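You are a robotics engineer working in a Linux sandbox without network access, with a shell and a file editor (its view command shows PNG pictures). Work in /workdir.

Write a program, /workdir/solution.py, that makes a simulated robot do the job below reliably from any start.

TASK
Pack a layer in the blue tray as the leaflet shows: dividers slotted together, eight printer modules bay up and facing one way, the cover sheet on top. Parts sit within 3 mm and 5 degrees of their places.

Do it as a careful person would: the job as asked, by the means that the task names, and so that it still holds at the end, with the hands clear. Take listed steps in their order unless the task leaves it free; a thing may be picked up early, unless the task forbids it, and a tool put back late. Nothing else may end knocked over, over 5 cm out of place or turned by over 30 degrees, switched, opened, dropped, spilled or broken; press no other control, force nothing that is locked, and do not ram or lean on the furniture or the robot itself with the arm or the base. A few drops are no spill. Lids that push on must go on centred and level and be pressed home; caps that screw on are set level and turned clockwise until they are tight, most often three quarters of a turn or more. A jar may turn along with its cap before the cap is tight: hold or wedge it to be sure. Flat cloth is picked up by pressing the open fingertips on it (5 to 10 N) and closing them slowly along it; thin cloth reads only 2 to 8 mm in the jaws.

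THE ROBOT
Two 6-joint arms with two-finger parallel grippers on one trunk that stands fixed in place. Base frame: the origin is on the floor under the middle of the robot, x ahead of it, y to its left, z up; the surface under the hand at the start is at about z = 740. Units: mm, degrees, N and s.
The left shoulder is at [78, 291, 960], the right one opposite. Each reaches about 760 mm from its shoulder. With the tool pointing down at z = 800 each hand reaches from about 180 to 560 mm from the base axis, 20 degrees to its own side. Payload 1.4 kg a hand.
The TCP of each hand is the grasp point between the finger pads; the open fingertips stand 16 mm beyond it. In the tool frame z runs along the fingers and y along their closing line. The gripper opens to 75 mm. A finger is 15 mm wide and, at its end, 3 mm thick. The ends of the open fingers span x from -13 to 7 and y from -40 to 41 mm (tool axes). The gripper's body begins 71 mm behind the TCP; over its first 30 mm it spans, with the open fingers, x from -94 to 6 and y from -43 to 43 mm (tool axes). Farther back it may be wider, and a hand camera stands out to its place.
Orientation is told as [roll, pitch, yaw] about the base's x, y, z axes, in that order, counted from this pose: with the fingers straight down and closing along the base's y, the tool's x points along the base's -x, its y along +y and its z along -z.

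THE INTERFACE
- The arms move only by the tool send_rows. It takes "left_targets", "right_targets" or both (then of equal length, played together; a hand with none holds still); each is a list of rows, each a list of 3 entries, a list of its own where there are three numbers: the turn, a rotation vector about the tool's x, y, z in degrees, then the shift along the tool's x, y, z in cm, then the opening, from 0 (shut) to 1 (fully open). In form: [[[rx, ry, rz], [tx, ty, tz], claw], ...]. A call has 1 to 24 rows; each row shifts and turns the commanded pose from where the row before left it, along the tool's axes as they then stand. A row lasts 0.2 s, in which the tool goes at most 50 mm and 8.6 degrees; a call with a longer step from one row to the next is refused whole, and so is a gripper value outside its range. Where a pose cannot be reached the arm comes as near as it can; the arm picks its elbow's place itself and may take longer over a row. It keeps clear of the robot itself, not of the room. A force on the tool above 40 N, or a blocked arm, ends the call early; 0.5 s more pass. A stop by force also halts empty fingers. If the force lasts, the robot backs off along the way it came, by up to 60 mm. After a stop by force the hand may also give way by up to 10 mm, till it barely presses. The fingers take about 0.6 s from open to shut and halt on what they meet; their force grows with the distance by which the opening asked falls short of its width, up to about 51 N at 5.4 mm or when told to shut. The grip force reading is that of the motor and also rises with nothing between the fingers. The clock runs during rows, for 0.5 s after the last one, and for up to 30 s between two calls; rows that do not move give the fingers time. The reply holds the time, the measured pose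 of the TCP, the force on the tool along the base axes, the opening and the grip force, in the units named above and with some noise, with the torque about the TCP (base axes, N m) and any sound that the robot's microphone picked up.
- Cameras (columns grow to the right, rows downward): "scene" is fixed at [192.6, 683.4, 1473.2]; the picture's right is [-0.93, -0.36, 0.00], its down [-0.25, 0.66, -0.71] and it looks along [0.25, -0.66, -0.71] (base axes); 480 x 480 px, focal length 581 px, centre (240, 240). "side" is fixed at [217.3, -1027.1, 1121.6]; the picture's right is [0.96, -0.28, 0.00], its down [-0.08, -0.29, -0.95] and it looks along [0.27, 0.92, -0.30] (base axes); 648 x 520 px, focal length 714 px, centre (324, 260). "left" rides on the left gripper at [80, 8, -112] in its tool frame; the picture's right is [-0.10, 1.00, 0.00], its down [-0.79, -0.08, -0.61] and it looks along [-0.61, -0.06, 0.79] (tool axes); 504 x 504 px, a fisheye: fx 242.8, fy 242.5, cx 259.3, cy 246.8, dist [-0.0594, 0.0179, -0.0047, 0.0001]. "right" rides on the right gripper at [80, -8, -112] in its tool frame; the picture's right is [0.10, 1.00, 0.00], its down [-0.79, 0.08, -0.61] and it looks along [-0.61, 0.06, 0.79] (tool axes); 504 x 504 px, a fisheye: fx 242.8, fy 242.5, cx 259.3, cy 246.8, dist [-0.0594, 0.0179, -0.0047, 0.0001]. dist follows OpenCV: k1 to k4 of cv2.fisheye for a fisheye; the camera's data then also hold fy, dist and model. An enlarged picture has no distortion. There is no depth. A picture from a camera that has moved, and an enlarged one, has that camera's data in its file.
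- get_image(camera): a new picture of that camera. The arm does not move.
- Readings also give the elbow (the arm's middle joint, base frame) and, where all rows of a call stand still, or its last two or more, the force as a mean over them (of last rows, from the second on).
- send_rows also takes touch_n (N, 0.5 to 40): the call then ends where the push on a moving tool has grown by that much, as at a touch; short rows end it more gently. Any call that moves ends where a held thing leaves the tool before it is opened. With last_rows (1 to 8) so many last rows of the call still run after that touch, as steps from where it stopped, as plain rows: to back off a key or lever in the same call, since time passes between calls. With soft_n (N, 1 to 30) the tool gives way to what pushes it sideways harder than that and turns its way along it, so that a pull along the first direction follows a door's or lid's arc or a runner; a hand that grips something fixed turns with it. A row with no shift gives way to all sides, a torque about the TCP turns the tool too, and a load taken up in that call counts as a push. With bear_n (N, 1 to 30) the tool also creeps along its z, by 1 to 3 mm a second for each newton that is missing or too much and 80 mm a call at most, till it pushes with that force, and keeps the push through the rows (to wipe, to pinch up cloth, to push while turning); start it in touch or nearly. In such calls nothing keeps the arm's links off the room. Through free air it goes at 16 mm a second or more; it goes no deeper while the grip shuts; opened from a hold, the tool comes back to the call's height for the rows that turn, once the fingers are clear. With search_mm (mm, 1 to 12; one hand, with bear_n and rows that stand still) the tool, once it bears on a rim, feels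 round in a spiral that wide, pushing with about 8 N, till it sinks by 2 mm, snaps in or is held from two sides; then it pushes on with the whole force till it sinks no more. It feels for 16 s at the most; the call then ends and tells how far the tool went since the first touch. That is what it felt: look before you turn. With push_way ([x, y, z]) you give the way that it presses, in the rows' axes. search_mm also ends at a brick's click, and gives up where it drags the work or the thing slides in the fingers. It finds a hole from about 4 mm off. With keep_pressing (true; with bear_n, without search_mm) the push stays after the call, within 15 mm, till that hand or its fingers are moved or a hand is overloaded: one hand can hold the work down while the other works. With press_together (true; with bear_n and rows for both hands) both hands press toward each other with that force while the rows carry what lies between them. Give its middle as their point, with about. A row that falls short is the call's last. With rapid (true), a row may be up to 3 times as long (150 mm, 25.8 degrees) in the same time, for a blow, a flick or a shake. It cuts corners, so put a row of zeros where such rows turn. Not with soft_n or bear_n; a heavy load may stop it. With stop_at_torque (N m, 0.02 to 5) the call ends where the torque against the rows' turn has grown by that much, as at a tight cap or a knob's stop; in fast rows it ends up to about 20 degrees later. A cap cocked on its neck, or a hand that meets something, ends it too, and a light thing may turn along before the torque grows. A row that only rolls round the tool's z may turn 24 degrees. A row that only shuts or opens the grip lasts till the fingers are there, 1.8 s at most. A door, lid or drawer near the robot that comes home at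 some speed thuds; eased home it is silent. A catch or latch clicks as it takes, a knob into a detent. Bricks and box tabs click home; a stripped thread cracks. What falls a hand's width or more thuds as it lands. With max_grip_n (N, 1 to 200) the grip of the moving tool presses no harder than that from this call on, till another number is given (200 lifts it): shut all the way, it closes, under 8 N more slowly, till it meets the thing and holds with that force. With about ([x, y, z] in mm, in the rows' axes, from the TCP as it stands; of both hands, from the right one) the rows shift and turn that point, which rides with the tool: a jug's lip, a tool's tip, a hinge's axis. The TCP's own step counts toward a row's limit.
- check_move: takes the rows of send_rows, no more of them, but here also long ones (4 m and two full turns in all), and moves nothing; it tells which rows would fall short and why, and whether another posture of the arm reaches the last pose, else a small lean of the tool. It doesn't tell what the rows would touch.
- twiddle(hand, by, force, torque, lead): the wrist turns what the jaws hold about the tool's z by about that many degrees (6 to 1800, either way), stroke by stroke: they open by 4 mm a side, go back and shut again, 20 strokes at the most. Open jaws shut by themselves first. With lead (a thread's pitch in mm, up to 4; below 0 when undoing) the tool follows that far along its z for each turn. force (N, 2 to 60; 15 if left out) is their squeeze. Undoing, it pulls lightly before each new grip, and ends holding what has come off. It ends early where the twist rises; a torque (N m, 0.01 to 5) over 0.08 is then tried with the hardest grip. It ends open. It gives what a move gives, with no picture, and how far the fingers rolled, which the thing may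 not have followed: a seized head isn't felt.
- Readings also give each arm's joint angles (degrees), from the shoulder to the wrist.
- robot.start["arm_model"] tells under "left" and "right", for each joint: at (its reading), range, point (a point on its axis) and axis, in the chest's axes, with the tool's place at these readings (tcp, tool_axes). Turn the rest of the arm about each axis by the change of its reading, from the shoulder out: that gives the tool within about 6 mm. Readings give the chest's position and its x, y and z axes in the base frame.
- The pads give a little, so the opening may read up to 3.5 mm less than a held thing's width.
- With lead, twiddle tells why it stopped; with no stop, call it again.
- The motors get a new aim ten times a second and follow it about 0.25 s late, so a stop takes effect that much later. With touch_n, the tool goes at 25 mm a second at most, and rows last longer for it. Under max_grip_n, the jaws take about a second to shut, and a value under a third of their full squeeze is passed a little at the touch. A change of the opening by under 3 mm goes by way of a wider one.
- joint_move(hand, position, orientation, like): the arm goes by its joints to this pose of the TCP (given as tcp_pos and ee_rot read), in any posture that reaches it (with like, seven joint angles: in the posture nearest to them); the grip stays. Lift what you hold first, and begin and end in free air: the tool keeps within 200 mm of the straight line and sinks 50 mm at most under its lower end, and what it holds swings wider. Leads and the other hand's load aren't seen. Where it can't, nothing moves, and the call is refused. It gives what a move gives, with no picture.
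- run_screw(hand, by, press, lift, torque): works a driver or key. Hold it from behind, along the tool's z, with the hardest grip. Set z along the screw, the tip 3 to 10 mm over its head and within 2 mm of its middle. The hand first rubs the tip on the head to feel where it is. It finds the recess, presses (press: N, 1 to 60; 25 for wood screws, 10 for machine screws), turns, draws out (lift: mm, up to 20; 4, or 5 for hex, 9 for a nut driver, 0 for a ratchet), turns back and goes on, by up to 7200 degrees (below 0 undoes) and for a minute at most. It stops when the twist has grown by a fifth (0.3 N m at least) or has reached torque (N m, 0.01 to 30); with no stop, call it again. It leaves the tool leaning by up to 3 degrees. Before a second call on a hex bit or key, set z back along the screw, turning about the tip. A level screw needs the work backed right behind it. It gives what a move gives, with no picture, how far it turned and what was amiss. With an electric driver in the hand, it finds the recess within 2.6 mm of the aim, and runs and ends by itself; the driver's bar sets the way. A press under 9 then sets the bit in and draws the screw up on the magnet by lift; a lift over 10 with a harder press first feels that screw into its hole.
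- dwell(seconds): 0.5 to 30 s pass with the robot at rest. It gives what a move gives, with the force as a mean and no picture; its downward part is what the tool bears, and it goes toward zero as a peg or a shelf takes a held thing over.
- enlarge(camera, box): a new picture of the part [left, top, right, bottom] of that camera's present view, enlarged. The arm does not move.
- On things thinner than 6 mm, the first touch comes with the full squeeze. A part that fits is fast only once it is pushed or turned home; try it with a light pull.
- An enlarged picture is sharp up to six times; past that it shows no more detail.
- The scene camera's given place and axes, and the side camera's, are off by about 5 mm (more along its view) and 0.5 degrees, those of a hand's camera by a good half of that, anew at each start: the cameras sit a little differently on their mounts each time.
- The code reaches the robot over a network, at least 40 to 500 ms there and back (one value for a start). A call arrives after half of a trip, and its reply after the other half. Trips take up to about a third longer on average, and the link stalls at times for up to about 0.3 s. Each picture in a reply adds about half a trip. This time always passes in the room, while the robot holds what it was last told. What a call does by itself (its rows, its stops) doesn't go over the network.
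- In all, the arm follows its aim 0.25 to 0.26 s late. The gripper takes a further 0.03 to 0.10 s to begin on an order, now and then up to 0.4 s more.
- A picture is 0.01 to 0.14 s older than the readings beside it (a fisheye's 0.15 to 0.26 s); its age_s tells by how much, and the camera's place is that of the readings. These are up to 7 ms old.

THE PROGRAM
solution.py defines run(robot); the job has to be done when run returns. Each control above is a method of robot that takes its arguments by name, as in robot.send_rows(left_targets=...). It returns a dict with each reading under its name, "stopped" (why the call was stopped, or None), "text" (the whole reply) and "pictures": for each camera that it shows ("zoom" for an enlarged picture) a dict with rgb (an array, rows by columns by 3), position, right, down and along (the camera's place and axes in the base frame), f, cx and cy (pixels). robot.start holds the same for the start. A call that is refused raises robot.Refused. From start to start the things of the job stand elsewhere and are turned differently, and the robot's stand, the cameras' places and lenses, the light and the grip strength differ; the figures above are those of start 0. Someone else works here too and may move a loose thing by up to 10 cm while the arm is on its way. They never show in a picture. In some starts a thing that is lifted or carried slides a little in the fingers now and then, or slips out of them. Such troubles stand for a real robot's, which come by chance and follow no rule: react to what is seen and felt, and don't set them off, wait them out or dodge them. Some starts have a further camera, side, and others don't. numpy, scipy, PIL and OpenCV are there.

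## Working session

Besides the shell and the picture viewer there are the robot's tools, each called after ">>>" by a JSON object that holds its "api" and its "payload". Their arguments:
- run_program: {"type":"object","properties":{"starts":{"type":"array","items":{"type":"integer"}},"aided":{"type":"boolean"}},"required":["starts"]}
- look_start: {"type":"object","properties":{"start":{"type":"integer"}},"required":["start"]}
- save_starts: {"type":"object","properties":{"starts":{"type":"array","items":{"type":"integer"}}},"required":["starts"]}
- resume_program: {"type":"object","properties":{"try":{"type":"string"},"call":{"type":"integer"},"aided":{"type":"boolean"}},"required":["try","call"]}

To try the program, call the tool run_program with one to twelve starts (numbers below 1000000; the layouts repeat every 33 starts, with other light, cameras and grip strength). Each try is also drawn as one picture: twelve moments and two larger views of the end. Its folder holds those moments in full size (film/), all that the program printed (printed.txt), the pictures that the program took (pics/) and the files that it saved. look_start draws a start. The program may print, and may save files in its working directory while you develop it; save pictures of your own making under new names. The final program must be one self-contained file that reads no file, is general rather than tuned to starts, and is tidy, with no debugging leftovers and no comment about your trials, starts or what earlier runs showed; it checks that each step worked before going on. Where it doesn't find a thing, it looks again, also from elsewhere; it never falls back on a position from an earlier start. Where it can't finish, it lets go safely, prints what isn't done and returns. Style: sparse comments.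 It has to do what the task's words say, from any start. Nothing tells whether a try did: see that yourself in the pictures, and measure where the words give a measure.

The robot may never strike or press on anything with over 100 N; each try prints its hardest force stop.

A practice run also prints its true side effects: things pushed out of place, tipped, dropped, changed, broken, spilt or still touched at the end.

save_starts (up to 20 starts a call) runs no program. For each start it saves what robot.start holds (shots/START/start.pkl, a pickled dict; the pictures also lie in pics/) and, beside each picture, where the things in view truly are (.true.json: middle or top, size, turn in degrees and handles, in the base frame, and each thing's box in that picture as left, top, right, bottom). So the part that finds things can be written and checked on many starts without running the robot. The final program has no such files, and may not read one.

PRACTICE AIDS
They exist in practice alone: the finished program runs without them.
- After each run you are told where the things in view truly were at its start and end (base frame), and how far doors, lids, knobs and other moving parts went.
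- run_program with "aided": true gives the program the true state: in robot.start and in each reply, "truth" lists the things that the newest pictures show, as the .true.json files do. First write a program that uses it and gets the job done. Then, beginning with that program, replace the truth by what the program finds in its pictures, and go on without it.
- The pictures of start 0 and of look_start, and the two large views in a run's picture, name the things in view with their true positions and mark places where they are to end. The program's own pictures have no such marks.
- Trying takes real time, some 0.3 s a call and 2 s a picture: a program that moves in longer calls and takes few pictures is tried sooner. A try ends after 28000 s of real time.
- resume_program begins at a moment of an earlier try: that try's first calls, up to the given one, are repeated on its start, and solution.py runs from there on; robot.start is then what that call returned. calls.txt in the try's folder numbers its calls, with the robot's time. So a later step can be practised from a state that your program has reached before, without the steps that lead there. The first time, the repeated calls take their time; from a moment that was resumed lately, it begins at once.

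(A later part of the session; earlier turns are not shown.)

```bash
cd /workdir && cat dev/arm.py dev/eyes.py
```

```text
from shapes import *  # dev

MOUNTS = {"right": frame([80.1, -7.85, -111.0], turn([-30.58, -27.72, 81.08])),
          "left": frame([80.07, 7.82, -110.46], turn([-28.46, -31.36, 91.75]))}
OPENING = 75.0
CLEAR, ARMS_APART = TABLE + 55, 165.0
HULL = np.vstack([box((-7, 6), (-41, 41), (16,)), box((-50, 6), (-52, 52), (-32,)), box((-96, 8), (-50, 50), (-66, -170)),
                  box((72, 100), (-22, 22), (-134, -106))])
# Per joint, in degrees: its dead band, its least sure step, and the scatter of a step.
FRICTION = np.array([0.36, 0.92, 0.47, 0.66, 0.64, 0.5])
LEAST_STEP = np.array([0.05, 0.1, 0.3, 0.3, 0.05, 0.05])
SCATTER = np.array([0.06, 0.14, 0.18, 0.18, 0.07, 0.07])
# Arm model: joint offsets, sag per N m, backlash, and a twist of the tool.
MODEL_MEAN = np.r_[np.zeros(6), 0, 0.05, 0.05, 0.35, 0, 0, 0.12, 0, 0, 0.04, 0.12, 0.05, np.zeros(6)]
MODEL_SIGMA = np.r_[1, 1.5, 1.5, 1.5, 1.5, 1.5, 1e-3, 0.04, 0.04, 0.3, 0.4, 1e-3, 0.04, 1e-3, 1e-3, 0.04, 0.05, 0.03,
                    0.7, 0.7, 0.7, 0.3, 0.3, 0.3]


class Trouble(Exception):
    """A step did not work."""


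def overreach(step):
    """How far past its dead band a joint is aimed when it moves by a step: it creeps a little before that."""
    step = np.clip(step, 0.02, 50)
    return step + 0.15 * np.log(-np.expm1(-step / 0.15))


def gauge(spot, tolerance, slant=(0, 0)):
    """Turns a twist of the tool into errors at a spot, in tolerances; a shift along the slant counts as height."""
    shear = np.eye(6)
    shear[:2, 2] = np.negative(slant)
    return shear @ adjoint(inv(spot)) / np.array(tolerance, float)[:, None]


def gravity_torque(side, q):
    shoulder, elbow, joint4, wrist, T = chain(side, q)
    masses = np.array([1.47, 0.98, 0.47, 0.4, 0.65])
    centres = np.array([(shoulder + elbow) / 2, (elbow + joint4) / 2, wrist, wrist, apply(T, [-38, 0, -90])])
    axes = jacobian(side, q)[3:].T
    torque = np.zeros(6)
    for j, point in enumerate((shoulder, elbow, joint4, wrist)):
        lever = masses[j:] @ (centres[j:] - point)
        torque[j + 1] = 9.81e-3 * (lever[0] * axes[j + 1, 1] - lever[1] * axes[j + 1, 0])
    return torque


class Arm:
    """One arm, driven in joint space with its friction and its calibration allowed for."""

    def __init__(self, robot, side):
        self.robot, self.side = robot, side
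        self.model, self.drift = MODEL_MEAN.copy(), np.eye(4)
        self.play, self.bias, self.friction = np.zeros(6), np.zeros(6), FRICTION.copy()
        self.q = read_joints(side, robot.start)
        self.aim, self.claw, self.synced = self.q.copy(), 1.0, False
        self.hand = Body(PALM, np.eye(4))
        self.camera = Body(None, MOUNTS[side], self.hand)
        self.fingers = [Body(FINGERS[s], np.eye(4), self.hand) for s in (-1, 1)]
        self.lens = View(robot.start["pictures"][side], self.camera)
        self.held = self.taken_at = self.taken_from = self.partner = None
        self.take(robot.start)

    @property
    def pose(self):
        return self.hand.pose

    @property
    def riders(self):
        return [self.hand] + self.fingers + ([self.held] if self.held else [])

    def take(self, reply):
        q = read_joints(self.side, reply)
        self.play = np.clip(self.play + (q - self.q) / 0.13, -1, 1)
        self.q, self.width = q, float(reply[self.side + "_width"])
        self.reply = reply  # dev
        for s, finger in zip((-1, 1), self.fingers):
            finger.pose = frame([0, s * self.width / 2, 0])
        self.correct(self.drift)

    def correct(self, drift):
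        """Sets the local correction between the arm's model and where the camera finds the hand."""
        self.drift = drift
        self.hand.pose = drift @ self.tool(self.q, self.play)

    def settle(self):
        """Keeps the hand where a fit has put it."""
        self.drift = self.pose @ inv(self.tool(self.q, self.play))

    def slack(self, q, play):
        """The true joint angles less the read ones are this matrix times the model."""
        torque = gravity_torque(self.side, q)
        flank = np.clip(play - torque / 0.08, -1, 1)
        return np.hstack([np.eye(6), np.diag(torque), -np.diag(flank), np.zeros((6, 6))])

    def tool(self, q, play):
        return fk(self.side, q + self.slack(q, play) @ self.model) @ twist(self.model[18:])

    def joints(self, T, room=0.0):
        """The joint readings at which the tool is at T; None where it is out of reach."""
        true = ik(self.side, inv(self.drift) @ T @ inv(twist(self.model[18:])))
        if true is None:
            return None
        play = np.clip(self.play + (true - self.q - self.slack(self.q, self.play) @ self.model) / 0.3, -1, 1)
        q = true - self.slack(true, play) @ self.model
        return q if margin(q) > room and stand_gap(self.side, fk(self.side, q)) > 3 + room else None

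    def gap(self, path):
        other = skeleton(self.partner.side, self.partner.q)
        return min(apart(skeleton(self.side, q), other) for q in path)

    def lowest(self, T):
        points = HULL if self.held is None else np.vstack([HULL, apply(self.held.pose, self.held.shape.bounds)])
        return float((points @ T[2, :3]).min() + T[2, 3])

    def sync(self):
        """Makes the commanded pose known, by commanding the present one."""
        T = fk(self.side, self.q)
        angles = Rotation.from_matrix(T[:3, :3] @ DOWN).as_euler("xyz", degrees=True)
        self.aim = self.q.copy()
        self.take(self.robot.joint_move(hand=self.side, position=T[:3, 3].tolist(), orientation=angles.tolist()))
        self.synced = True

    def send(self, aims, give=9.0):
        """Plays joint aims as rows; raises Trouble if the arm is stopped, or a joint falls short by more than give."""
        rows, last = [], self.aim
        for q in aims:
            for parts in range(1, 40):
                frames = [fk(self.side, last + (q - last) * i / parts) for i in range(parts + 1)]
                steps = [untwist(inv(a) @ b) for a, b in zip(frames, frames[1:])]
                if all(np.linalg.norm(s[:3]) < 49 and np.linalg.norm(s[3:]) < 8.5 for s in steps):
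                    break
            rows += [[s[3:].tolist(), (s[:3] / 10).tolist(), self.claw] for s in steps]
            last = q
        self.aim = last.copy()
        for i in range(0, len(rows), 24):
            reply = self.robot.send_rows(**{self.side + "_targets": rows[i:i + 24]})
            self.take(reply)
            if reply["stopped"]:
                note("STOPPED", reply["text"])  # dev
                self.aim, self.synced = self.q.copy(), False
                raise Trouble(f"the {self.side} arm was stopped: {reply['stopped']}")
        if np.abs(self.q - self.aim).max() > give:
            note("FAR", self.q - self.aim, reply["text"])  # dev
            self.synced = False
            raise Trouble(f"the {self.side} arm fell short")

    def follow(self, path, free=True):
        """Leads each joint along the path by its friction; at rest the aims sit amid the dead bands."""
        aims, start, last, way, run = [], self.q, self.q, np.zeros(6), np.zeros(6)
        for q in path:
            step, lead = q - last, self.friction.copy()
            lead[1] *= 0.25 + gravity_torque(self.side, q)[1] / 11
            heading = np.where(np.abs(step) > 0.04, np.sign(step), way)
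            run, way = np.where(heading == way, run, 0) + step * heading, heading
            if not aims and np.abs(step).max() < 3:
                aims.append(last + self.bias + 0.7 * lead * way)
            aims.append(q + self.bias + way * (lead + overreach(run) - np.clip(run, 0.02, 50)))
            last = q
        self.send(aims + [aims[-1], last + self.bias], 4.5 if free else 9.0)
        self.play = np.where(run > 0.3, way, self.play)
        self.correct(self.drift)
        trace(self.side, len(path), free, start, last, self.q, way, self.bias, self.friction)  # dev
        if free:
            run = np.minimum(run, 5)
            short = np.clip(overreach(run) - overreach(run + (self.q - last) * way), -0.6, 0.6) * np.abs(way)
            creep = (self.q - start) * (way == 0)
            creep = np.clip(creep - np.clip(creep, -0.06, 0.06), -0.3, 0.3)
            self.bias = np.clip(self.bias + 0.33 * short * way - 1.2 * creep, -0.9, 0.9)
            self.friction = np.clip(self.friction + 0.15 * short - 0.3 * np.abs(creep), 0.5 * FRICTION, 1.7 * FRICTION)

    def line(self, *goals, step=12.0, free=True):
        """Moves the tool along straight lines."""
        path, last = [], self.pose
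        for T in goals:
            d = untwist(inv(last) @ T)
            n = math.ceil(max(np.linalg.norm(d[:3]) / step, np.linalg.norm(d[3:]) / min(7, step / 2), 1e-6))
            path += [self.joints(between(last, T, (i + 1) / n)) for i in range(n)]
            last = T
        if any(q is None for q in path):
            raise Trouble(f"a place is out of the {self.side} arm's reach")
        self.follow(path, free)

    def response(self):
        """The tool's twist per degree of each joint."""
        return np.kron(np.eye(2), self.pose[:3, :3].T) @ jacobian(self.side, self.q)

    def step(self, step, free=True):
        play = np.where(step == 0, self.play, np.sign(step))
        self.follow([self.q + step + (self.slack(self.q, self.play) - self.slack(self.q, play)) @ self.model], free)

    def nudge(self, miss, scale, free=True):
        """A small move that makes up what is missing on a gauge, by those joints whose stick and slip matters least."""
        J, best = scale @ self.response(), (np.inf, None)
        for used in itertools.product((False, True), repeat=6):
            used = np.array(used)
            A, step = J[:, used], np.zeros(6)
            step[used] = np.linalg.solve(A.T @ A + 0.05 * np.eye(used.sum()), A.T @ miss)
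            step = np.where(used, np.sign(step) * np.maximum(np.abs(step), LEAST_STEP), 0)
            cost = ((miss - J @ step) ** 2).sum() + ((A * SCATTER[used]) ** 2).sum()
            if used.any() and cost < best[0]:
                best = cost, step
        before, q = self.pose, self.q  # dev
        self.step(best[1], free)
        note("      nudge", best[1], "did", self.q - q, "miss", miss, "->", miss - scale @ untwist(inv(before) @ self.pose))  # dev

    def trim(self, T, scale, tries=5, free=True):
        """Brings the tool to T, within the tolerances of a gauge."""
        for _ in range(tries):
            miss = untwist(inv(self.pose) @ T)
            if np.abs(scale @ miss).max() < 1:
                return
            if np.linalg.norm(miss) > 9:
                self.line(T, free=free)
            else:
                self.nudge(scale @ miss, scale, free)

    def above(self, T, least=40.0):
        """The pose from which the tool comes down to T: clear of all that stands on the table."""
        rise = max(least, CLEAR - self.lowest(T))
        return frame([*(-0.4 * rise * T[:2, 2]), rise]) @ T

    def rise(self):
        rise = CLEAR - self.lowest(self.pose)
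        while rise > 3:
            for outward in (0, -0.5, 0.5, -1.5):
                T = frame(rz(self.q[0]) @ [outward * rise, 0, rise]) @ self.pose
                if self.joints(T, 1) is not None:
                    return self.line(T, free=False)
            rise -= 5

    def route(self, goal):
        """Even steps in joint space to a goal, arched where they would sink."""
        floor = min(self.lowest(self.pose), self.lowest(self.drift @ self.tool(goal, self.play)), CLEAR + 20) - 3
        n, arch = math.ceil(max(np.abs(goal - self.q).max() / 7, 1e-6)), 0
        while True:
            path = [self.q + (goal - self.q) * s - [0, arch * math.sin(math.pi * s), 0, 0, 0, 0]
                    for s in np.linspace(0, 1, n + 1)]
            poses = [self.drift @ self.tool(q, self.play) for q in path]
            steps = [untwist(inv(a) @ b) for a, b in zip(poses, poses[1:])]
            if any(np.linalg.norm(s[:3]) > 40 or np.linalg.norm(s[3:]) > 7.5 for s in steps):
                n += 1
            elif min(map(self.lowest, poses)) < floor and arch < 30:
                arch += 2
            else:
                return path[1:]

    def travel(self, T, insist=True):
        """Rises clear of the table and goes to the tool pose T, round the stand, with the other arm out of the way."""
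        self.rise()
        if not self.synced:
            self.sync()
        if np.linalg.norm(T[:3, 3] - self.pose[:3, 3]) > 120:
            self.correct(np.eye(4))
        goal = self.joints(T)
        if goal is None:
            raise Trouble(f"a place is out of the {self.side} arm's reach")
        path = self.route(goal)
        if insist and self.gap(path) < ARMS_APART:
            self.partner.park(False)
        if min(stand_gap(self.side, fk(self.side, q)) for q in path) < 2:
            note("detour")  # dev
            self.follow(self.route(np.r_[(self.q[0] + goal[0]) / 2, 25, 85, 70, 0, (self.q[5] + goal[5]) / 2]))
            path = self.route(goal)
        self.follow(path)

    def park(self, insist=True):
        sign = 1 if self.side == "left" else -1
        T = pointing([300, 450 * sign, 970], 25 * sign)
        if np.linalg.norm(self.pose[:3, 3] - T[:3, 3]) > 30:
            self.travel(T, insist)

    def jaws(self, width):
        self.claw = float(np.clip(width / OPENING, 0, 1))
        self.send([self.aim])

    def grasp(self, body, pose):
        """Notes that a body now rides in the fingers at a pose."""
        self.held, self.taken_at, self.taken_from = body, self.pose, body.on
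        body.pose, body.on = pose, self.hand

    def release(self, width, onto=None):
        self.follow([self.q], free=False)
        self.held.put_on(onto)
        self.held = None
        self.jaws(width)

    def put_back(self):
        """Sets what is held down where it was taken."""
        if np.linalg.norm(untwist(inv(self.pose) @ self.taken_at)) > 35:
            self.travel(self.above(self.taken_at))
        self.line(self.taken_at, step=6, free=False)
        self.release(self.width + 14, self.taken_from)
        self.line(lifted(self.pose, 20), step=6, free=False)

    def picture(self, points=None, pad=0.05):
        """The hand camera's whole view, or its enlarged part that holds the points (base frame)."""
        if points is None:
            self.lens = View(self.robot.get_image(camera=self.side)["pictures"][self.side], self.camera)
            return self.lens
        X = apply(inv(self.camera.world), points)
        slopes = np.clip(X[:, :2] / np.maximum(X[:, 2:], 1), -1.3, 1.3)
        middle, half = (slopes.min(0) + slopes.max(0)) / 2, max(np.ptp(slopes, axis=0).max() / 2 + pad, 0.18)
        uv = np.clip(self.lens.project(np.array([(middle[0] + s * half, middle[1], 1) for s in (-1, 0, 1)])), 6, 497)
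        row = (uv[:, 1].min() + uv[:, 1].max()) / 2
        part = [round(v) for v in (uv[0, 0], row - 5, uv[2, 0], row + 5)]
        return View(self.robot.enlarge(camera=self.side, box=part)["pictures"]["zoom"], self.camera, self.lens.mat)


def calibrate(sightings, arms, tray):
    """Fits the arm models and the tray's place to sightings (arm, joints, play, tray in the tool frame, spread)."""
    slots = {arm.side: slice(6 + 24 * i, 30 + 24 * i) for i, arm in enumerate(arms)}
    weight = 1 / np.r_[100, 100, 1e-3, 1e-3, 1e-3, 30, np.tile(MODEL_SIGMA, len(arms))] ** 2
    for step in range(8):
        H = np.diag(weight)
        g = weight * np.concatenate([np.zeros(6)] + [MODEL_MEAN - arm.model for arm in arms])
        misses = []
        for arm, q, play, seen, spread in sightings:
            T, slack = arm.tool(q, play), arm.slack(q, play)
            to_tray = adjoint(inv(seen))
            J = np.zeros((6, len(weight)))
            J[:, :6] = np.eye(6)
            moves = np.kron(np.eye(2), T[:3, :3].T) @ jacobian(arm.side, q + slack @ arm.model) @ slack
            J[:, slots[arm.side]] = -to_tray @ (moves + np.eye(6, 24, 18))
            e = untwist(inv(tray.pose) @ T @ seen)
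            W = np.linalg.inv(spread + to_tray @ np.diag([0.4] * 3 + [0.03] * 3) @ to_tray.T)
            misses.append(math.sqrt(e @ W @ e / 6))
            W /= 1 + (misses[-1] / 2) ** 2 * (step > 1)
            H += J.T @ W @ J
            g += J.T @ W @ e
        delta = np.linalg.solve(H, g)
        tray.pose = tray.pose @ twist(delta[:6])
        for arm in arms:
            arm.model += delta[slots[arm.side]]
    return np.array(misses)
from find import *  # dev

HAND_SIGMA = (1.5, 1.5, 2.0, 0.4, 0.4, 0.3)
WATCHER_SIGMA = (6, 6, 6, 1.5, 1.5, 1.5)
WIDE, NEAR, FINE = (20, 14, 9, 5, 3, 1.8, 1.2), (8, 5, 3, 1.8, 1.2), (3, 1.8, 1.2, 1.2)
TIPS = frame([0, 0, 16])


def flat(shift, yaw):
    """The sigma of a thing that may only slide on the table."""
    return shift, shift, 0, 0, 0, yaw


def facing(T, like):
    """T, turned by half a turn if that brings its y axis nearer to a direction."""
    return T @ frame(R=rz(180 * (T[:2, 1] @ like[:2] < 0)))


def pinch(tip, yaw=0.0, tilt=0.0, lean=0.0):
    """The tool frame that puts the fingertips at a point."""
    return pointing(tip, yaw, tilt, lean) @ inv(TIPS)


def comfort(arm, *poses):
    """How far the arm stays from its limits at these tool poses; below zero out of reach."""
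    room = 90.0
    for T in poses:
        q = arm.joints(T)
        if q is None:
            return -1.0
        room = min(room, margin(q), (q[2] - Q_LOW[2]) / 3, stand_gap(arm.side, fk(arm.side, q)))
    return room


class Scene:
    """The arms, and what is known of the things on the table."""

    def __init__(self, robot):
        self.robot = robot
        self.left, self.right = self.arms = Arm(robot, "left"), Arm(robot, "right")
        self.left.partner, self.right.partner = self.right, self.left
        self.things, self.stand, self.tray = [], Body(STAND, np.eye(4)), None

    def study(self, views, free, radii=NEAR, tag=""):
        """Fits the free bodies (body: sigma) to the views; these may be hands, whose local correction then follows."""
        parts = [b for arm in self.arms for b in [arm.hand] + arm.fingers]
        measured = [b for b in free if b not in parts]
        measured += [b for b in self.things if b.on in measured and b not in free and b.shape in (LONG, SHORT)]
        bodies = self.things + parts + [self.stand] + [b for b in measured if b not in self.things]
        before = {b: b.pose.copy() for b in free}  # dev
        fit(views, bodies, measured, {b: np.array(sigma, float) for b, sigma in free.items()}, radii)
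        for arm in self.arms:
            arm.settle()
        n = keep(tag, views, bodies, before, {b: np.array(s, float) for b, s in free.items()}, measured, radii, q=[a.q for a in self.arms], width=[a.width for a in self.arms])  # dev
        note(f"look {n} {tag}", *[f"\n      {NAMES[id(b.shape)]} {b.shares}/{b.seen} moved {untwist(inv(before[b]) @ b.pose)} sd {b.spread}" for b in free])  # dev

    def choose(self, views, body, guesses, free, radii, least, enough=0.0, tag=""):
        """Fits from guesses of a body's pose, and keeps the best result if it scores at least so much."""
        before = best = {b: (b.pose, b.shares) for b in free}
        for guess in guesses:
            for b in free:
                b.pose = guess if b is body else before[b][0]
            self.study(views, free, radii, tag)
            if body.score > least and body.seen > 25:
                least, best = body.score, {b: (b.pose, b.shares) for b in free}
                if body.score > enough:
                    break
        for b in free:
            b.pose, b.shares = best[b]
        for arm in self.arms:
            arm.settle()
        return best is not before

    def search(self, arm, view, shape, top, centre, reach, count=1):
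        return locate(view, arm.riders, shape, top, centre, reach, count)

    def relocate(self, arm, body, top, sigma=HAND_SIGMA, least=0.48):
        """Finds a thing that stands level where it was, or near there, in a new picture; tells whether it did."""
        view = arm.picture()

        def guesses():
            yield body.pose
            for _, T in self.search(arm, view, body.shape, top, body.pose[:2, 3], 150, 2):
                yield facing(T, body.pose[:2, 1])
        return self.choose([view], body, guesses(), {body: flat(10, 3), arm.hand: sigma}, WIDE, least, 0.65, "find")

    def look_for(self, arm, body, top, name):
        for shift, azimuth, distance, elevation in ((0, None, 300, 70), (70, 150, 380, 60), (-70, 210, 380, 60)):
            self.vantage(arm, body.pose[:3, 3] + [0, shift, 0], distance, elevation, azimuth)
            if self.relocate(arm, body, top, least=0.55):
                return
        raise Trouble(f"the {name} was not found")

    def vantage(self, arm, target, distance, elevation, azimuth=None, beside=False):
        """Brings the camera to look at a point, as nearly from the given side as the arm allows."""
        if azimuth is None:
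            away = root(arm.side) - target
            azimuth = math.degrees(math.atan2(away[1], away[0]))
        options = itertools.product((0, -30, 40, 80, 130, 200), (0, -8, 8, -16, 16, -30), (0, -10, 10, -20, 20, -35, 35, -50, 50))
        weights = np.array([0.08, 1, 1] if beside else [0.25, 1, 0.5])
        for dd, de, da in sorted(options, key=lambda o: np.linalg.norm(o * weights)):
            eye = target + rz(azimuth + da) @ ry(-elevation - de) @ [distance + dd, 0, 0]
            T = pointing(eye, azimuth + da + 180, 66 - elevation - de) @ frame(-arm.camera.pose[:3, 3])
            q = arm.joints(T, 7)
            if q is not None and arm.lowest(T) > CLEAR and not (beside and arm.gap([q]) < ARMS_APART + 25):
                note("vantage", arm.side, distance + dd, elevation + de, azimuth + da)  # dev
                return arm.travel(T, not beside)
        raise Trouble(f"the {arm.side} arm finds no place to look from")

    def sight_fingers(self, arm):
        """Finds where the camera sits relative to the fingers."""
        arm.picture()
        view = arm.picture(apply(arm.pose, box((-6, 6), (-44, 44), (-15, 16))))
        fit([view], arm.fingers, arm.fingers, {arm.camera: np.array([3, 3, 3, 0.3, 0.3, 0.3])}, (6, 4, 2.5, 1.5, 0.8, 0.6))
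        note("fingers", arm.side, untwist(inv(MOUNTS[arm.side]) @ arm.camera.pose), [f.shares for f in arm.fingers])  # dev

    def viewpoints(self, arm, count):
        """Widely different tool poses from which the arm sees the tray."""
        rng, options = np.random.default_rng(1), []
        x, y = self.tray.pose[:2, 3]
        corners = apply(self.tray.pose, box((-165, 0, 165), (-71, 71), (22,)))
        for _ in range(4000):
            place = [rng.uniform(250, x), y + rng.uniform(-200, 420), rng.uniform(850, 950)]
            T = pointing(place, rng.uniform(-130, 130), rng.uniform(-5, 35), rng.uniform(-25, 25))
            q = ik(arm.side, T)
            if margin(q) > 10 and abs(q[0]) < 62 and stand_gap(arm.side, T) > 25:
                X = apply(inv(T @ arm.camera.pose), corners)
                uv = arm.lens.project(X)
                clear = arm.lens.inside(uv, 25) & (uv[:, 1] < 240) & (np.linalg.norm(X, axis=1) < 530)
                if clear.sum() >= 5:
                    options.append(q)
        chosen, scale = [arm.q], np.array([1.5, 1, 1, 1, 1, 0.35])
        while options and len(chosen) <= count:
            gaps = [min(np.linalg.norm((q - c) * scale) for c in chosen) for q in options]
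            chosen.append(options.pop(int(np.argmax(gaps))))
        tour = [chosen.pop(0)]
        while chosen:
            tour.append(chosen.pop(int(np.argmin([np.abs(q - tour[-1]).max() for q in chosen]))))
        return [fk(arm.side, q) for q in tour[1:]]

    def sight_tray(self, arm, centre, reach):
        """The empty tray as the arm sees it from where it stands; None if unseen."""
        view = arm.picture()
        merit, T = self.search(arm, view, TRAY, TABLE + 22, centre, reach)[0]
        tray = Body(TRAY, facing(T, [1, 0]))
        self.study([view], {tray: (20, 20, 15, 4, 4, 5)}, WIDE, "tray")
        return tray if merit > 0.5 and tray.score > 0.52 and tray.seen > 100 else None

    def calibrate_arms(self):
        """Finds the tray, and fits both arms' models to its looks from many postures."""
        sightings = []
        for arm in self.arms:
            arm.sync()
        for arm, first in ((self.right, pointing([370, -190, 960], 0, 25)), (self.left, pointing([380, 120, 960], -40, 20))):
            arm.partner.park(False)
            arm.travel(first)
            self.sight_fingers(arm)
            for shift in ((0, 0), (60, 70), (0, -90), (-40, 90)):
                if self.tray is None:
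                    arm.travel(frame([*shift, 0]) @ first)
                    self.tray = self.sight_tray(arm, (500, -180), 270)
            if self.tray is None:
                raise Trouble("the tray was not found")
            self.tray.pose = level(self.tray.pose, TABLE)
            for T in self.viewpoints(arm, 7):
                arm.travel(T)
                tray = self.sight_tray(arm, self.tray.pose[:2, 3], 130)
                if tray:
                    sightings.append((arm, arm.q, arm.play, inv(arm.pose) @ tray.pose, tray.cov))
                    misses = calibrate(sightings, self.arms, self.tray)
                    arm.correct(np.eye(4))
            note("calibrated", arm.side, misses, "\n", arm.model, self.tray.pose[:3, 3], yaw_of(self.tray.pose))  # dev
        self.things.append(self.tray)
```

```bash
cd /workdir && cat dev/vis.py dev/shapes.py dev/find.py
```

```text
from kin import *  # dev
from log import *  # dev

NONE, BLUE, DARK, TAN, WHITE, MIXED, LIT = range(7)
MAT = np.array([61.0, 120.0, 133.0])


class View:
    """A picture with its lens model and the body that stands for its camera."""

    def __init__(self, pic, camera, mat=None):
        self.pic = pic  # dev
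        self.camera = camera
        self.rgb = np.asarray(pic["rgb"], np.float32)
        self.f = np.array([pic["f"], pic.get("fy", pic["f"])], float)
        self.c = np.array([pic["cx"], pic["cy"]], float) - 0.5
        self.k = np.asarray(pic["dist"], float) if "dist" in pic else None
        self.size = np.array(self.rgb.shape[1::-1])
        self.soft = cv2.GaussianBlur(self.rgb, (0, 0), 0.7)
        pixels = self.soft[::4, ::4].reshape(-1, 3)
        r, g, b = pixels.T
        on_mat = (g > 1.6 * r) & (g > 50) & (b < 1.3 * g)
        self.mat = np.median(pixels[on_mat], 0) if mat is None and on_mat.sum() > 150 else mat
        if self.mat is None:
            self.mat = MAT

    def _bend(self, t):
        return t * (1 + t ** 2 * (self.k[0] + t ** 2 * (self.k[1] + t ** 2 * (self.k[2] + t ** 2 * self.k[3]))))

    def project(self, X):
        if self.k is None:
            return self.c + self.f * X[..., :2] / np.maximum(X[..., 2:], 1e-3)
        r = np.maximum(np.hypot(X[..., 0], X[..., 1]), 1e-9)
        t = np.minimum(np.arctan2(r, X[..., 2]), 1.6)
        return self.c + self.f * X[..., :2] * (self._bend(t) / r)[..., None]

    def pixels(self, points):
        return self.project(apply(inv(self.camera.world), points))

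    def rays(self, uv):
        p = (np.asarray(uv, float) - self.c) / self.f
        r = np.maximum(np.hypot(p[..., 0], p[..., 1]), 1e-9)
        t = np.arctan(r)
        if self.k is not None:
            t = r.copy()
            for _ in range(6):
                t = np.minimum(t + r - self._bend(t), 1.6)
        return np.concatenate([p * (np.sin(t) / r)[..., None], np.cos(t)[..., None]], -1)

    def inside(self, uv, pad=2.0):
        ok = np.all((uv > pad) & (uv < self.size - 1 - pad), -1)
        if self.k is not None:
            ok &= np.hypot(uv[..., 0] - self.c[0], uv[..., 1] - self.c[1]) < 250 - pad
        return ok

    def sample(self, uv, image=None):
        image = self.soft if image is None else image
        m = uv.astype(np.float32)
        return cv2.remap(image, m[..., 0], m[..., 1], cv2.INTER_LINEAR, borderMode=cv2.BORDER_REPLICATE)


class Shape:
    """A union of convex parts, with points along their edges; masks tell which of these show in light and in shade."""

    def __init__(self, parts, spacing):
        hulls, points = [], []
        for vertices, material in parts:
            hull = ConvexHull(vertices)
            hulls.append(np.unique(hull.equations.round(5) + 0.0, axis=0))
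            for i, (tri, near) in enumerate(zip(hull.simplices, hull.neighbors)):
                for k in range(3):
                    n1, n2 = hull.equations[i, :3], hull.equations[near[k], :3]
                    a, b = hull.points[np.delete(tri, k)]
                    length = np.linalg.norm(b - a)
                    if near[k] < i or n1 @ n2 > 0.99999 or length < 0.45 * spacing:
                        continue
                    count = max(5 if material == WHITE else 1, round(length / spacing))
                    for s in (np.arange(count) + 0.5) / count:
                        points.append(np.r_[a + s * (b - a), (b - a) / length, n1, n2, material])
        self.planes = np.tile([0, 0, 0, -1.0], (len(hulls), max(map(len, hulls)), 1))
        for i, h in enumerate(hulls):
            self.planes[i, :len(h)] = h
        self.materials = np.array([m for _, m in parts])
        self.parts = [v for v, _ in parts]
        self.bounds = box(*zip(np.vstack(self.parts).min(0), np.vstack(self.parts).max(0)))
        self.radius = np.linalg.norm(self.bounds[-1] - self.bounds[0]) / 2
        self.middles = np.array([(v.min(0) + v.max(0)) / 2 for v, _ in parts])
        self.radii = np.array([np.linalg.norm(v - m, axis=1).max() for (v, _), m in zip(parts, self.middles)])
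        e = np.array(points)
        e = e[self.distance(e[:, :3]) > -0.05]
        self.point, self.tangent, self.n1, self.n2, self.material = e[:, :3], e[:, 3:6], e[:, 6:9], e[:, 9:12], e[:, 12]
        self.in_light = self.in_shade = np.ones(len(e), bool)
        self.rim = ~self.in_light

    def distance(self, X):
        """A lower bound of the distance to the shape; negative inside."""
        return (np.einsum("pfk,nk->npf", self.planes[..., :3], X) + self.planes[..., 3]).max(2).min(1)

    def cast(self, origin, dirs):
        """Range and material of the first hit along each unit ray."""
        depth, material = np.full(len(dirs), np.inf), np.zeros(len(dirs), int)
        to = self.middles - origin
        ray, part = np.nonzero((to ** 2).sum(1) - (dirs @ to.T) ** 2 < self.radii ** 2)
        if len(ray):
            slope = np.einsum("nfk,nk->nf", self.planes[part, :, :3], dirs[ray]) + 1e-12
            t = -(self.planes[..., :3] @ origin + self.planes[..., 3])[part] / slope
            enter = np.where(slope < 0, t, 0).max(1)
            hit = np.nonzero(enter < np.where(slope > 0, t, np.inf).min(1))[0]
            hit = hit[np.argsort(-enter[hit])]
            depth[ray[hit]], material[ray[hit]] = enter[hit], self.materials[part[hit]]
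        return depth, material


class Body:
    """A shape at a pose, in the base frame or on the body that carries it."""

    def __init__(self, shape, pose, on=None):
        self.shape, self.pose, self.on = shape, pose.copy(), on
        self.seen, self.shares, self.shaded = 0, np.zeros(3), False
        self.cov = np.eye(6) * 1e6

    @property
    def world(self):
        return self.pose if self.on is None else self.on.world @ self.pose

    @property
    def corners(self):
        return apply(self.world, self.shape.bounds)

    @property
    def spread(self):
        return np.sqrt(np.diag(self.cov))

    @property
    def score(self):
        """The share of its edges that matched, in the worse of its two level directions."""
        return float(self.shares[:2].min())

    def lineage(self):
        return [self] + ([] if self.on is None else self.on.lineage())

    def put_on(self, carrier):
        self.pose = self.world if carrier is None else inv(carrier.world) @ self.world
        self.on = carrier


def cast_all(placed, dirs):
    depth, material = np.full(len(dirs), np.inf), np.zeros(len(dirs), int)
    for shape, T in placed:
        middle = apply(T, shape.bounds.mean(0))
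        i = np.nonzero(middle @ middle - np.maximum(dirs @ middle, 0) ** 2 < shape.radius ** 2)[0]
        if len(i):
            d, m = shape.cast(-T[:3, :3].T @ T[:3, 3], dirs[i] @ T[:3, :3])
            nearer = d < depth[i]
            depth[i[nearer]], material[i[nearer]] = d[nearer], m[nearer]
    return depth, material


def outline(view, body, placed, limit=450):
    """Edge points of a body that show between two materials, or as a lit rim."""
    shape, T = body.shape, inv(view.camera.world) @ body.world
    look = shape.point - inv(T)[:3, 3]
    faces = -np.array([(look * n).sum(1) for n in (shape.n1, shape.n2)]) / np.linalg.norm(look, axis=1)
    (f1, f2), rim = faces > 0, shape.rim & (faces.min(0) > 0.12)
    X = apply(T, shape.point)
    uv = view.project(X)
    shows = ((f1 ^ f2) | (f1 & (shape.material == WHITE)) | rim) & (shape.in_shade if body.shaded else shape.in_light)
    i = np.nonzero(shows & view.inside(uv, 5) & (X[:, 2] > 5))[0]
    X, uv, rim = X[i], uv[i], rim[i]
    along = view.project(X + 0.1 * shape.tangent[i] @ T[:3, :3].T) - uv
    speed = np.linalg.norm(along, axis=1) + 1e-9
    normal = along[:, ::-1] * [1, -1] / speed[:, None]
    reach = np.linalg.norm(X, axis=1)
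    steps = np.array([-2.2, -0.5, 0.0, 0.5, 2.2])
    depth, material = cast_all(placed, view.rays(uv[:, None] + steps[:, None] * normal[:, None]).reshape(-1, 3))
    depth, material = depth.reshape(-1, 5), material.reshape(-1, 5)
    a, b = material[:, 1], material[:, 3]
    ok = ((a != b) ^ rim) & (a == material[:, 0]) & (b == material[:, 4]) & (np.maximum(a, b) != MIXED)
    ok &= (depth[:, 2] > reach - 1.0) & (speed > 0.02 * view.f[0] / reach)
    ok &= (a == shape.material[i]) | (b == shape.material[i])
    keep = np.nonzero(ok)[0]
    if len(keep) > limit:
        keep = keep[np.linspace(0, len(keep) - 1, limit).astype(int)]
    upward = ((view.project(X + T[:3, 2]) - uv) * normal).sum(1) > 0
    normal = normal * np.where(np.where(rim, upward, b > a), 1, -1)[:, None]
    return shape.point[i[keep]], uv[keep], normal[keep], np.where(rim, LIT, np.maximum(a, b))[keep], reach[keep]


def match_edges(view, uv, normal, kind, radius):
    """Offset along each normal of the best edge into the leading material, whether there is one, and its weight."""
    step = 0.5 if radius.max() < 8 else 1.0
    inward = round(2 / step)
    half = int(min(radius.max(), 60) / step) + 1
    offsets = np.arange(-half - 1, half + inward + 1) * step
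    at = uv[:, None] + offsets[None, :, None] * normal[:, None]
    side = (normal[:, ::-1] * [1, -1])[:, None]
    rgb = sum(view.sample(at + s * side) for s in (-1.5, 0, 1.5)) * (MAT / view.mat / 3) + 1
    r, g, b, low, high = rgb[..., 0], rgb[..., 1], rgb[..., 2], rgb.min(2), rgb.max(2)
    which = [kind[:, None] == k for k in (WHITE, TAN, DARK, LIT)]
    level = np.select(which, [low, r - b, 0.9 * low - 1.6 * high, g], 2.5 * (b - 1.11 * g))
    belongs = np.select(which[:3], [ramp(low / high, 0.6, 0.75), ramp(r / b, 0.85, 1.1), ramp(low - high, -60, -35)],
                        ramp(b / g, 1.15, 1.22))
    rise = np.gradient(level, step, axis=1) * view.inside(at, 1)
    size = 2 * half + 1
    left, mid, right = rise[:, :size], rise[:, 1:size + 1], rise[:, 2:size + 2]
    offsets = offsets[1:size + 1]
    far = np.abs(offsets) / radius[:, None]
    merit = np.minimum(mid, 30) * belongs[:, 1 + inward:]
    merit = np.where((mid >= left) & (mid > right) & (merit > 3) & (far <= 1), merit * (1 - 0.6 * far), 0)
    n, j = np.arange(len(uv)), merit.argmax(1)
    curve = np.minimum(left[n, j] - 2 * mid[n, j] + right[n, j], -1e-6)
    shift = offsets[j] + step * np.clip(0.5 * (left[n, j] - right[n, j]) / curve, -1, 1)
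    return shift, merit[n, j] > 0, np.clip(mid[n, j] / 12, 0, 1)


def pixel_jacobian(view, T, points, normal):
    """Pixels of a body's points, and their change along the normals per twist of the body."""
    X = apply(T, points)
    uv = view.project(X)
    grad = np.stack([((view.project(X + 0.01 * e) - uv) * normal).sum(1) * 100 for e in np.eye(3)], 1) @ T[:3, :3]
    return uv, np.c_[grad, np.radians(np.cross(points, grad))]


def fit(views, bodies, measured, free, radii):
    """Moves the free bodies (body: sigma) till the edges of the measured ones match; search radii in mm."""
    slot = {b: slice(6 * i, 6 * i + 6) for i, b in enumerate(free)}
    start = {b: b.pose.copy() for b in free}
    prior = np.concatenate([1 / np.maximum(sigma, 1e-4) ** 2 for sigma in free.values()])
    for radius in radii:
        found = []
        for view in views:
            to_camera = inv(view.camera.world)
            placed = [(b.shape, to_camera @ b.world) for b in bodies]
            for b in measured:
                points, uv, normal, kind, reach = outline(view, b, placed)
                if len(points):
                    span = np.maximum(radius * view.f[0] / reach, 2.0)
                    shift, ok, weight = match_edges(view, uv, normal, kind, span)
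                    found.append((b, view, points, uv + shift[:, None] * normal, normal, weight * ok, span, reach))
        for step in range(3):
            H = np.diag(prior)
            g = -prior * np.concatenate([untwist(inv(start[b]) @ b.pose) for b in free])
            tally = {b: np.zeros((2, 3)) for b in measured}
            for b, view, points, edge, normal, weight, span, reach in found:
                uv, own = pixel_jacobian(view, inv(view.camera.world) @ b.world, points, normal)
                J = np.zeros((len(points), len(prior)))
                for sign, line in ((1, b.lineage()), (-1, view.camera.lineage())):
                    for carrier in line:
                        if carrier in free:
                            J[:, slot[carrier]] += sign * own @ adjoint(inv(b.world) @ carrier.world)
                e = ((edge - uv) * normal).sum(1)
                w = weight / (np.maximum(0.45, span / (3 + 2 * step)) ** 2 + e ** 2) / 6
                H += (J.T * w) @ J
                g += J.T @ (w * e)
                across = own[:, :3] ** 2 / (own[:, :3] ** 2).sum(1, keepdims=True)
                close = (weight > 0) & (np.abs(e) < np.maximum(1.0, 0.6 * view.f[0] / reach))
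                tally[b] += [across[close].sum(0), across.sum(0)]
            delta = np.linalg.solve(H, g)
            for b in free:
                b.pose = b.pose @ twist(delta[slot[b]])
    cov = np.linalg.inv(H)
    for b in free:
        b.cov = cov[slot[b], slot[b]]
    for b, (matched, seen) in tally.items():
        b.seen, b.shares = round(seen.sum()), (matched + 1) / (seen + 2)
from vis import *  # dev

TABLE = 740.0


def prism(axis, span, polygon):
    return np.array([np.insert(np.array(p, float), axis, s) for p in polygon for s in span])


def circle(a, b, r, n=10):
    return [(a + r * math.cos(t), b + r * math.sin(t)) for t in np.arange(n) * 2 * math.pi / n]


def tray_shape():
    """It is measured by its rim, and by its foot when the cover shades the rim."""
    section = np.array([(2.8, 0), (0.82, 0.82), (0, 2.8), (0, 20.8), (0.35, 21.65), (1.2, 22), (1.8, 22), (2.65, 21.65), (3, 20.8), (3, 0)])
    parts = [(box((-162.5, 162.5), (-68.5, 68.5), (0.5, 4)), BLUE)]
    for s in (-1, 1):
        parts.append((prism(0, (-164.5, 164.5), [(s * (71.5 - d), z) for d, z in section]), BLUE))
        parts.append((prism(1, (-70.5, 70.5), [(s * (165.5 - d), z) for d, z in section]), BLUE))
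    shape = Shape(parts, 4.0)
    x, y, z = np.abs(shape.point.T)
    shape.in_light, shape.in_shade, shape.rim = z > 20, z < 4, (np.abs(z - 20.8) < 0.1) & ((x > 165.4) | (y > 71.4))
    return shape


def finger_shape(sign):
    levels = ((16, -7.1, 0, 2.9), (-10.5, -29.8, 0.8, 6.8), (-32, -50, 2.3, 14.1), (-60, -94, 1.5, 25), (-72, -94, 1.5, 25))
    rings = [box((back, 5.3), (sign * inner, sign * (inner + thick)), (z,)) for z, back, inner, thick in levels]
    return Shape([(np.vstack(rings[i:i + 2]), DARK if i < 2 else MIXED) for i in range(4)], 1.5)


def module_shape():
    """x runs from the gears to the lever, y toward the print head, z out of the bay."""
    plate = ([(9, -16), (-14.7, -16), (-23.7, -11.3), (-29.7, -0.3), (-29.8, 10.6), (-10, 12.2), (11.5, 12.2), (11.5, -7.3)],
             [(11.5, -7.3), (26.3, -5.1), (26.5, 12.7), (23.1, 15.7), (9.1, 15.7), (6.3, 12.2)],
             [(-29.8, 10.6), (-24.8, 15.7), (-12.8, 15.7), (-10, 12.2)])
    bay = [(-28.9, 10.8), (-28.6, 0.6), (-26, -5.6), (-22.6, -10.1), (-18.3, -13), (-13.6, -14.7), (8.4, -14.9), (10.5, 10.5)]
    boxes = [((-32, 32), (8, 24.7), (-7, 10.5), DARK), ((-27.7, 27.7), (20.6, 24.5), (10, 14.6), DARK),
             ((-27.7, 27.7), (20.6, 25.5), (14.6, 14.8), WHITE), ((-27.7, 27.7), (24.5, 25.5), (10, 14.8), WHITE),
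             ((32.8, 35.7), (13.3, 21.8), (9.3, 15), WHITE), ((-35.9, -31), (-2.2, 4.9), (-1.3, 9.6), DARK),
             ((-7.5, 3), (22, 27.5), (-2.5, 7), MIXED), ((-20.5, -14), (22, 30), (0, 7), MIXED), ((13, 24), (22, 27), (-0.5, 6), MIXED),
             ((-36, -32), (-12.5, -4.7), (-2.6, 7.9), MIXED), ((32, 36), (-16.2, 8.4), (-8.4, 5.4), MIXED),
             ((-35, 31), (12, 25), (-9.5, -6), MIXED)]
    for s in (-1, 1):
        boxes += [((31 * s, 35.9 * s), (-21.8, -12.1), (3, 10.5), DARK), ((31 * s, 35.8 * s), (14.2, 23.9), (-3.2, 7.6), DARK),
                  ((28.8 * s, 30.9 * s), (11, 25.2), (11, 15), MIXED)]
    parts = [(prism(0, (31.1 * s, 32.8 * s), p), DARK) for p in plate for s in (-1, 1)] + [(prism(0, (-32, 32), bay), DARK)]
    parts += [(prism(0, (-37, -32), circle(*gear, 6)), MIXED) for gear in ((12.7, 9.9, 3.5), (19.9, 2.1, 4.8))]
    shape = Shape(parts + [(box(x, y, z), material) for x, y, z, material in boxes], 2.5)
    shape.in_shade = shape.material == WHITE
    return shape


def divider_shape(length, slots, up, gap=1.9, flare=1.6):
    """x along the strip, z up from its middle; the slots open upward or downward."""
    half = length / 2
    parts = [(box((-half, half), (-1.5, 1.5), (0, -11 * up)), TAN)]
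    for a, b in zip([None] + slots, slots + [None]):
        left = [(-half, 0), (-half, 11)] if a is None else [(a + gap, 0), (a + gap, 8), (a + gap + flare, 11)]
        right = [(half, 0), (half, 11)] if b is None else [(b - gap, 0), (b - gap, 8), (b - gap - flare, 11)]
        parts.append((prism(1, (-1.5, 1.5), [(x, z * up) for x, z in left + right]), TAN))
    return Shape(parts, 2.0)


def cover_shape(hole=14.0, apart=24.0):
    """x along the sheet, the origin in its middle."""
    parts = [(box((-170, 170), (hole * s, 76 * s), (-1.5, 1.5)), TAN) for s in (-1, 1)]
    parts += [(box(((apart + hole) * s, 170 * s), (-hole, hole), (-1.5, 1.5)), TAN) for s in (-1, 1)]
    parts.append((box((hole - apart, apart - hole), (-hole, hole), (-1.5, 1.5)), TAN))
    for x in (-apart, apart):
        rim = circle(x, 0, hole, 12)
        for a, b in zip(rim, rim[1:] + rim[:1]):
            corner = (x + math.copysign(hole, a[0] + b[0] - 2 * x), math.copysign(hole, a[1] + b[1]))
            parts.append((prism(2, (-1.5, 1.5), [a, b, corner]), TAN))
    return Shape(parts, 4.0)


TRAY, MODULE, COVER = tray_shape(), module_shape(), cover_shape()
LONG, SHORT = divider_shape(324, [-82, 0, 82], 1), divider_shape(136, [0], -1)
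RACK = Shape([(box((-60, 60), (-56, 56), (0, 5)), DARK)]
             + [(box((34 * s, 60 * s), (-56, 56), (0, 13)), DARK) for s in (-1, 1)], 4.0)
STAND = Shape([(box((-140, 141), (-405, 405), (777, 851)), MIXED)], 500.0)
FINGERS = {s: finger_shape(s) for s in (-1, 1)}
PALM = Shape([(box((-96, 8), (-50, 50), (-170, -66)), MIXED), (box((-80, -8), (-36, 36), (-300, -170)), MIXED)], 50.0)
NAMES = {id(v): k for k, v in dict(TRAY=TRAY, MODULE=MODULE, COVER=COVER, LONG=LONG, SHORT=SHORT, RACK=RACK, FM=FINGERS[-1], FP=FINGERS[1], PALM=PALM, STAND=STAND).items()}  # dev
from arm import *  # dev


def overhead(view, riders, centre, reach, z, cell):
    """Colour classes on a level grid at height z, and the base position of the grid's first cell."""
    steps = np.arange(-reach, reach + 1e-6, cell)
    X = np.stack(np.broadcast_arrays(centre[0] + steps[None], centre[1] + steps[:, None], z), -1)
    uv = view.pixels(X)
    hidden = np.zeros(view.rgb.shape[:2], np.uint8)
    for body in riders:
        for part in body.shape.parts:
            spots = np.concatenate([(part[:, None] * s + part[None] * (1 - s)).reshape(-1, 3) for s in (0.25, 0.5)])
            spots = np.clip(view.pixels(apply(body.world, spots)), -3000, 3000)
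            cv2.fillConvexPoly(hidden, cv2.convexHull(spots.astype(np.int32)), 1)
    valid = view.inside(uv) & (view.sample(uv, cv2.dilate(hidden, np.ones((7, 7), np.uint8))) == 0)
    rgb = view.sample(uv, view.rgb) * (MAT / view.mat) + 1
    r, g, b = cv2.GaussianBlur(rgb, (0, 0), 0.6).transpose(2, 0, 1)
    blue = ramp(b / g, 1.18, 1.26) * ramp(b / r, 1.35, 1.5) * ramp(b, 40, 70)
    tan = ramp(r / b, 1.1, 1.35) * ramp(r, 45, 75) * ramp(b / g, 0.35, 0.5)
    mat = ramp(g / r, 1.25, 1.5) * ramp(g, 30, 55) * (1 - blue)
    dark = (1 - mat) * (1 - blue) * (1 - tan) * ramp(-g, -150, -95)
    size = 2 * round(6 / cell) + 1
    ridge = cv2.morphologyEx(rgb.min(2).astype(np.float32), cv2.MORPH_TOPHAT, np.ones((size, size), np.uint8))
    white = ramp(ridge, 15, 80) * (1 - tan)
    maps = dict(blue=blue, tan=tan, mat=mat, dark=dark, white=white, seen=valid)
    return {k: (m * valid).astype(np.float32) for k, m in maps.items()}, X[0, 0]


def band(x, y, near, far):
    return [(-x, x, y + near, y + far), (-x, x, -y - far, -y - near), (x + near, x + far, -y, y), (-x - far, -x - near, -y, y)]


# How things look from above: height of the origin under the top, grid cell, step and period of yaw,
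# and (colour, weight, rectangles) terms.
PATTERNS = {
    TRAY: (22, 3.0, 3, 180, [("blue", 1, [(-165, 165, -71, 71)]), ("mat", -1, [(-165, 165, -71, 71)]),
                             ("blue", -0.7, band(165, 71, 3, 30)), ("mat", 0.3, band(165, 71, 3, 30))]),
    COVER: (1.5, 3.0, 3, 180, [("tan", 1.2, [(-170, 170, -76, 76)]), ("tan", -0.8, band(170, 76, 3, 22)),
                               ("tan", -0.4, [(-33, -15, -9, 9), (15, 33, -9, 9)])]),
    LONG: (11, 2.0, 1.5, 180, [("tan", 1.2, [(-162, 162, -2.5, 2.5)]), ("tan", -1, band(162, 3, 3, 22))]),
    SHORT: (11, 2.0, 3, 180, [("tan", 1.2, [(-68, 68, -2.5, 2.5)]), ("tan", -0.7, band(68, 3, 3, 22)),
                              ("tan", -0.6, [(-90, -74, -3, 3), (74, 90, -3, 3)])]),
    RACK: (13, 2.0, 3, 180, [("dark", 1, [(-60, 60, -56, 56)]), ("dark", -0.8, band(60, 56, 3, 16)),
                             ("tan", 0.5, [(-60, 60, y - 5, y + 5) for y in (-45, -15, 15, 45)])]),
    MODULE: (14, 1.5, 7.5, 360, [("white", 0.8, [(-28, 28, 20.5, 25.5)]), ("white", -0.5, [(-28, 28, -24, 9)]),
                                 ("dark", 0.6, [(-32, 32, -28, 11)]), ("dark", -0.3, band(36, 30, 2, 12))]),
}


def locate(view, riders, shape, top, centre, reach, count=1, apart=40.0):
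    """The likeliest level poses of a shape near a place, as (merit, pose), for a given height of its top."""
    drop, cell, step, period, terms = PATTERNS[shape]
    half = math.ceil(max(math.hypot(max(-r[0], r[1]), max(-r[2], r[3])) for _, _, rects in terms for r in rects) / cell)
    maps, corner = overhead(view, riders, centre, cell * (half + round(reach / cell)), top, cell)
    gy, gx = np.mgrid[-half:half + 1, -half:half + 1] * cell
    best = angle = None
    for yaw in np.arange(0, period, step):
        c, s = math.cos(math.radians(yaw)), math.sin(math.radians(yaw))
        x, y = c * gx + s * gy, c * gy - s * gx
        kernels = {}
        for colour, weight, rects in terms:
            mask = sum((x >= r[0]) & (x <= r[1]) & (y >= r[2]) & (y <= r[3]) for r in rects)
            kernels[colour] = kernels.get(colour, 0) + weight * mask / mask.sum()
        merit = sum(cv2.matchTemplate(maps[k], v.astype(np.float32), cv2.TM_CCORR) for k, v in kernels.items())
        if best is None:
            best, angle = merit, np.zeros_like(merit)
        angle[merit > best] = yaw
        best = np.maximum(best, merit)
    found = []
    for _ in range(count):
        j, i = np.unravel_index(best.argmax(), best.shape)
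        found.append((float(best[j, i]), frame(corner + [(i + half) * cell, (j + half) * cell, -drop], rz(angle[j, i]))))
        cv2.circle(best, (int(i), int(j)), round(apart / cell), -1.0, -1)
    return found
```

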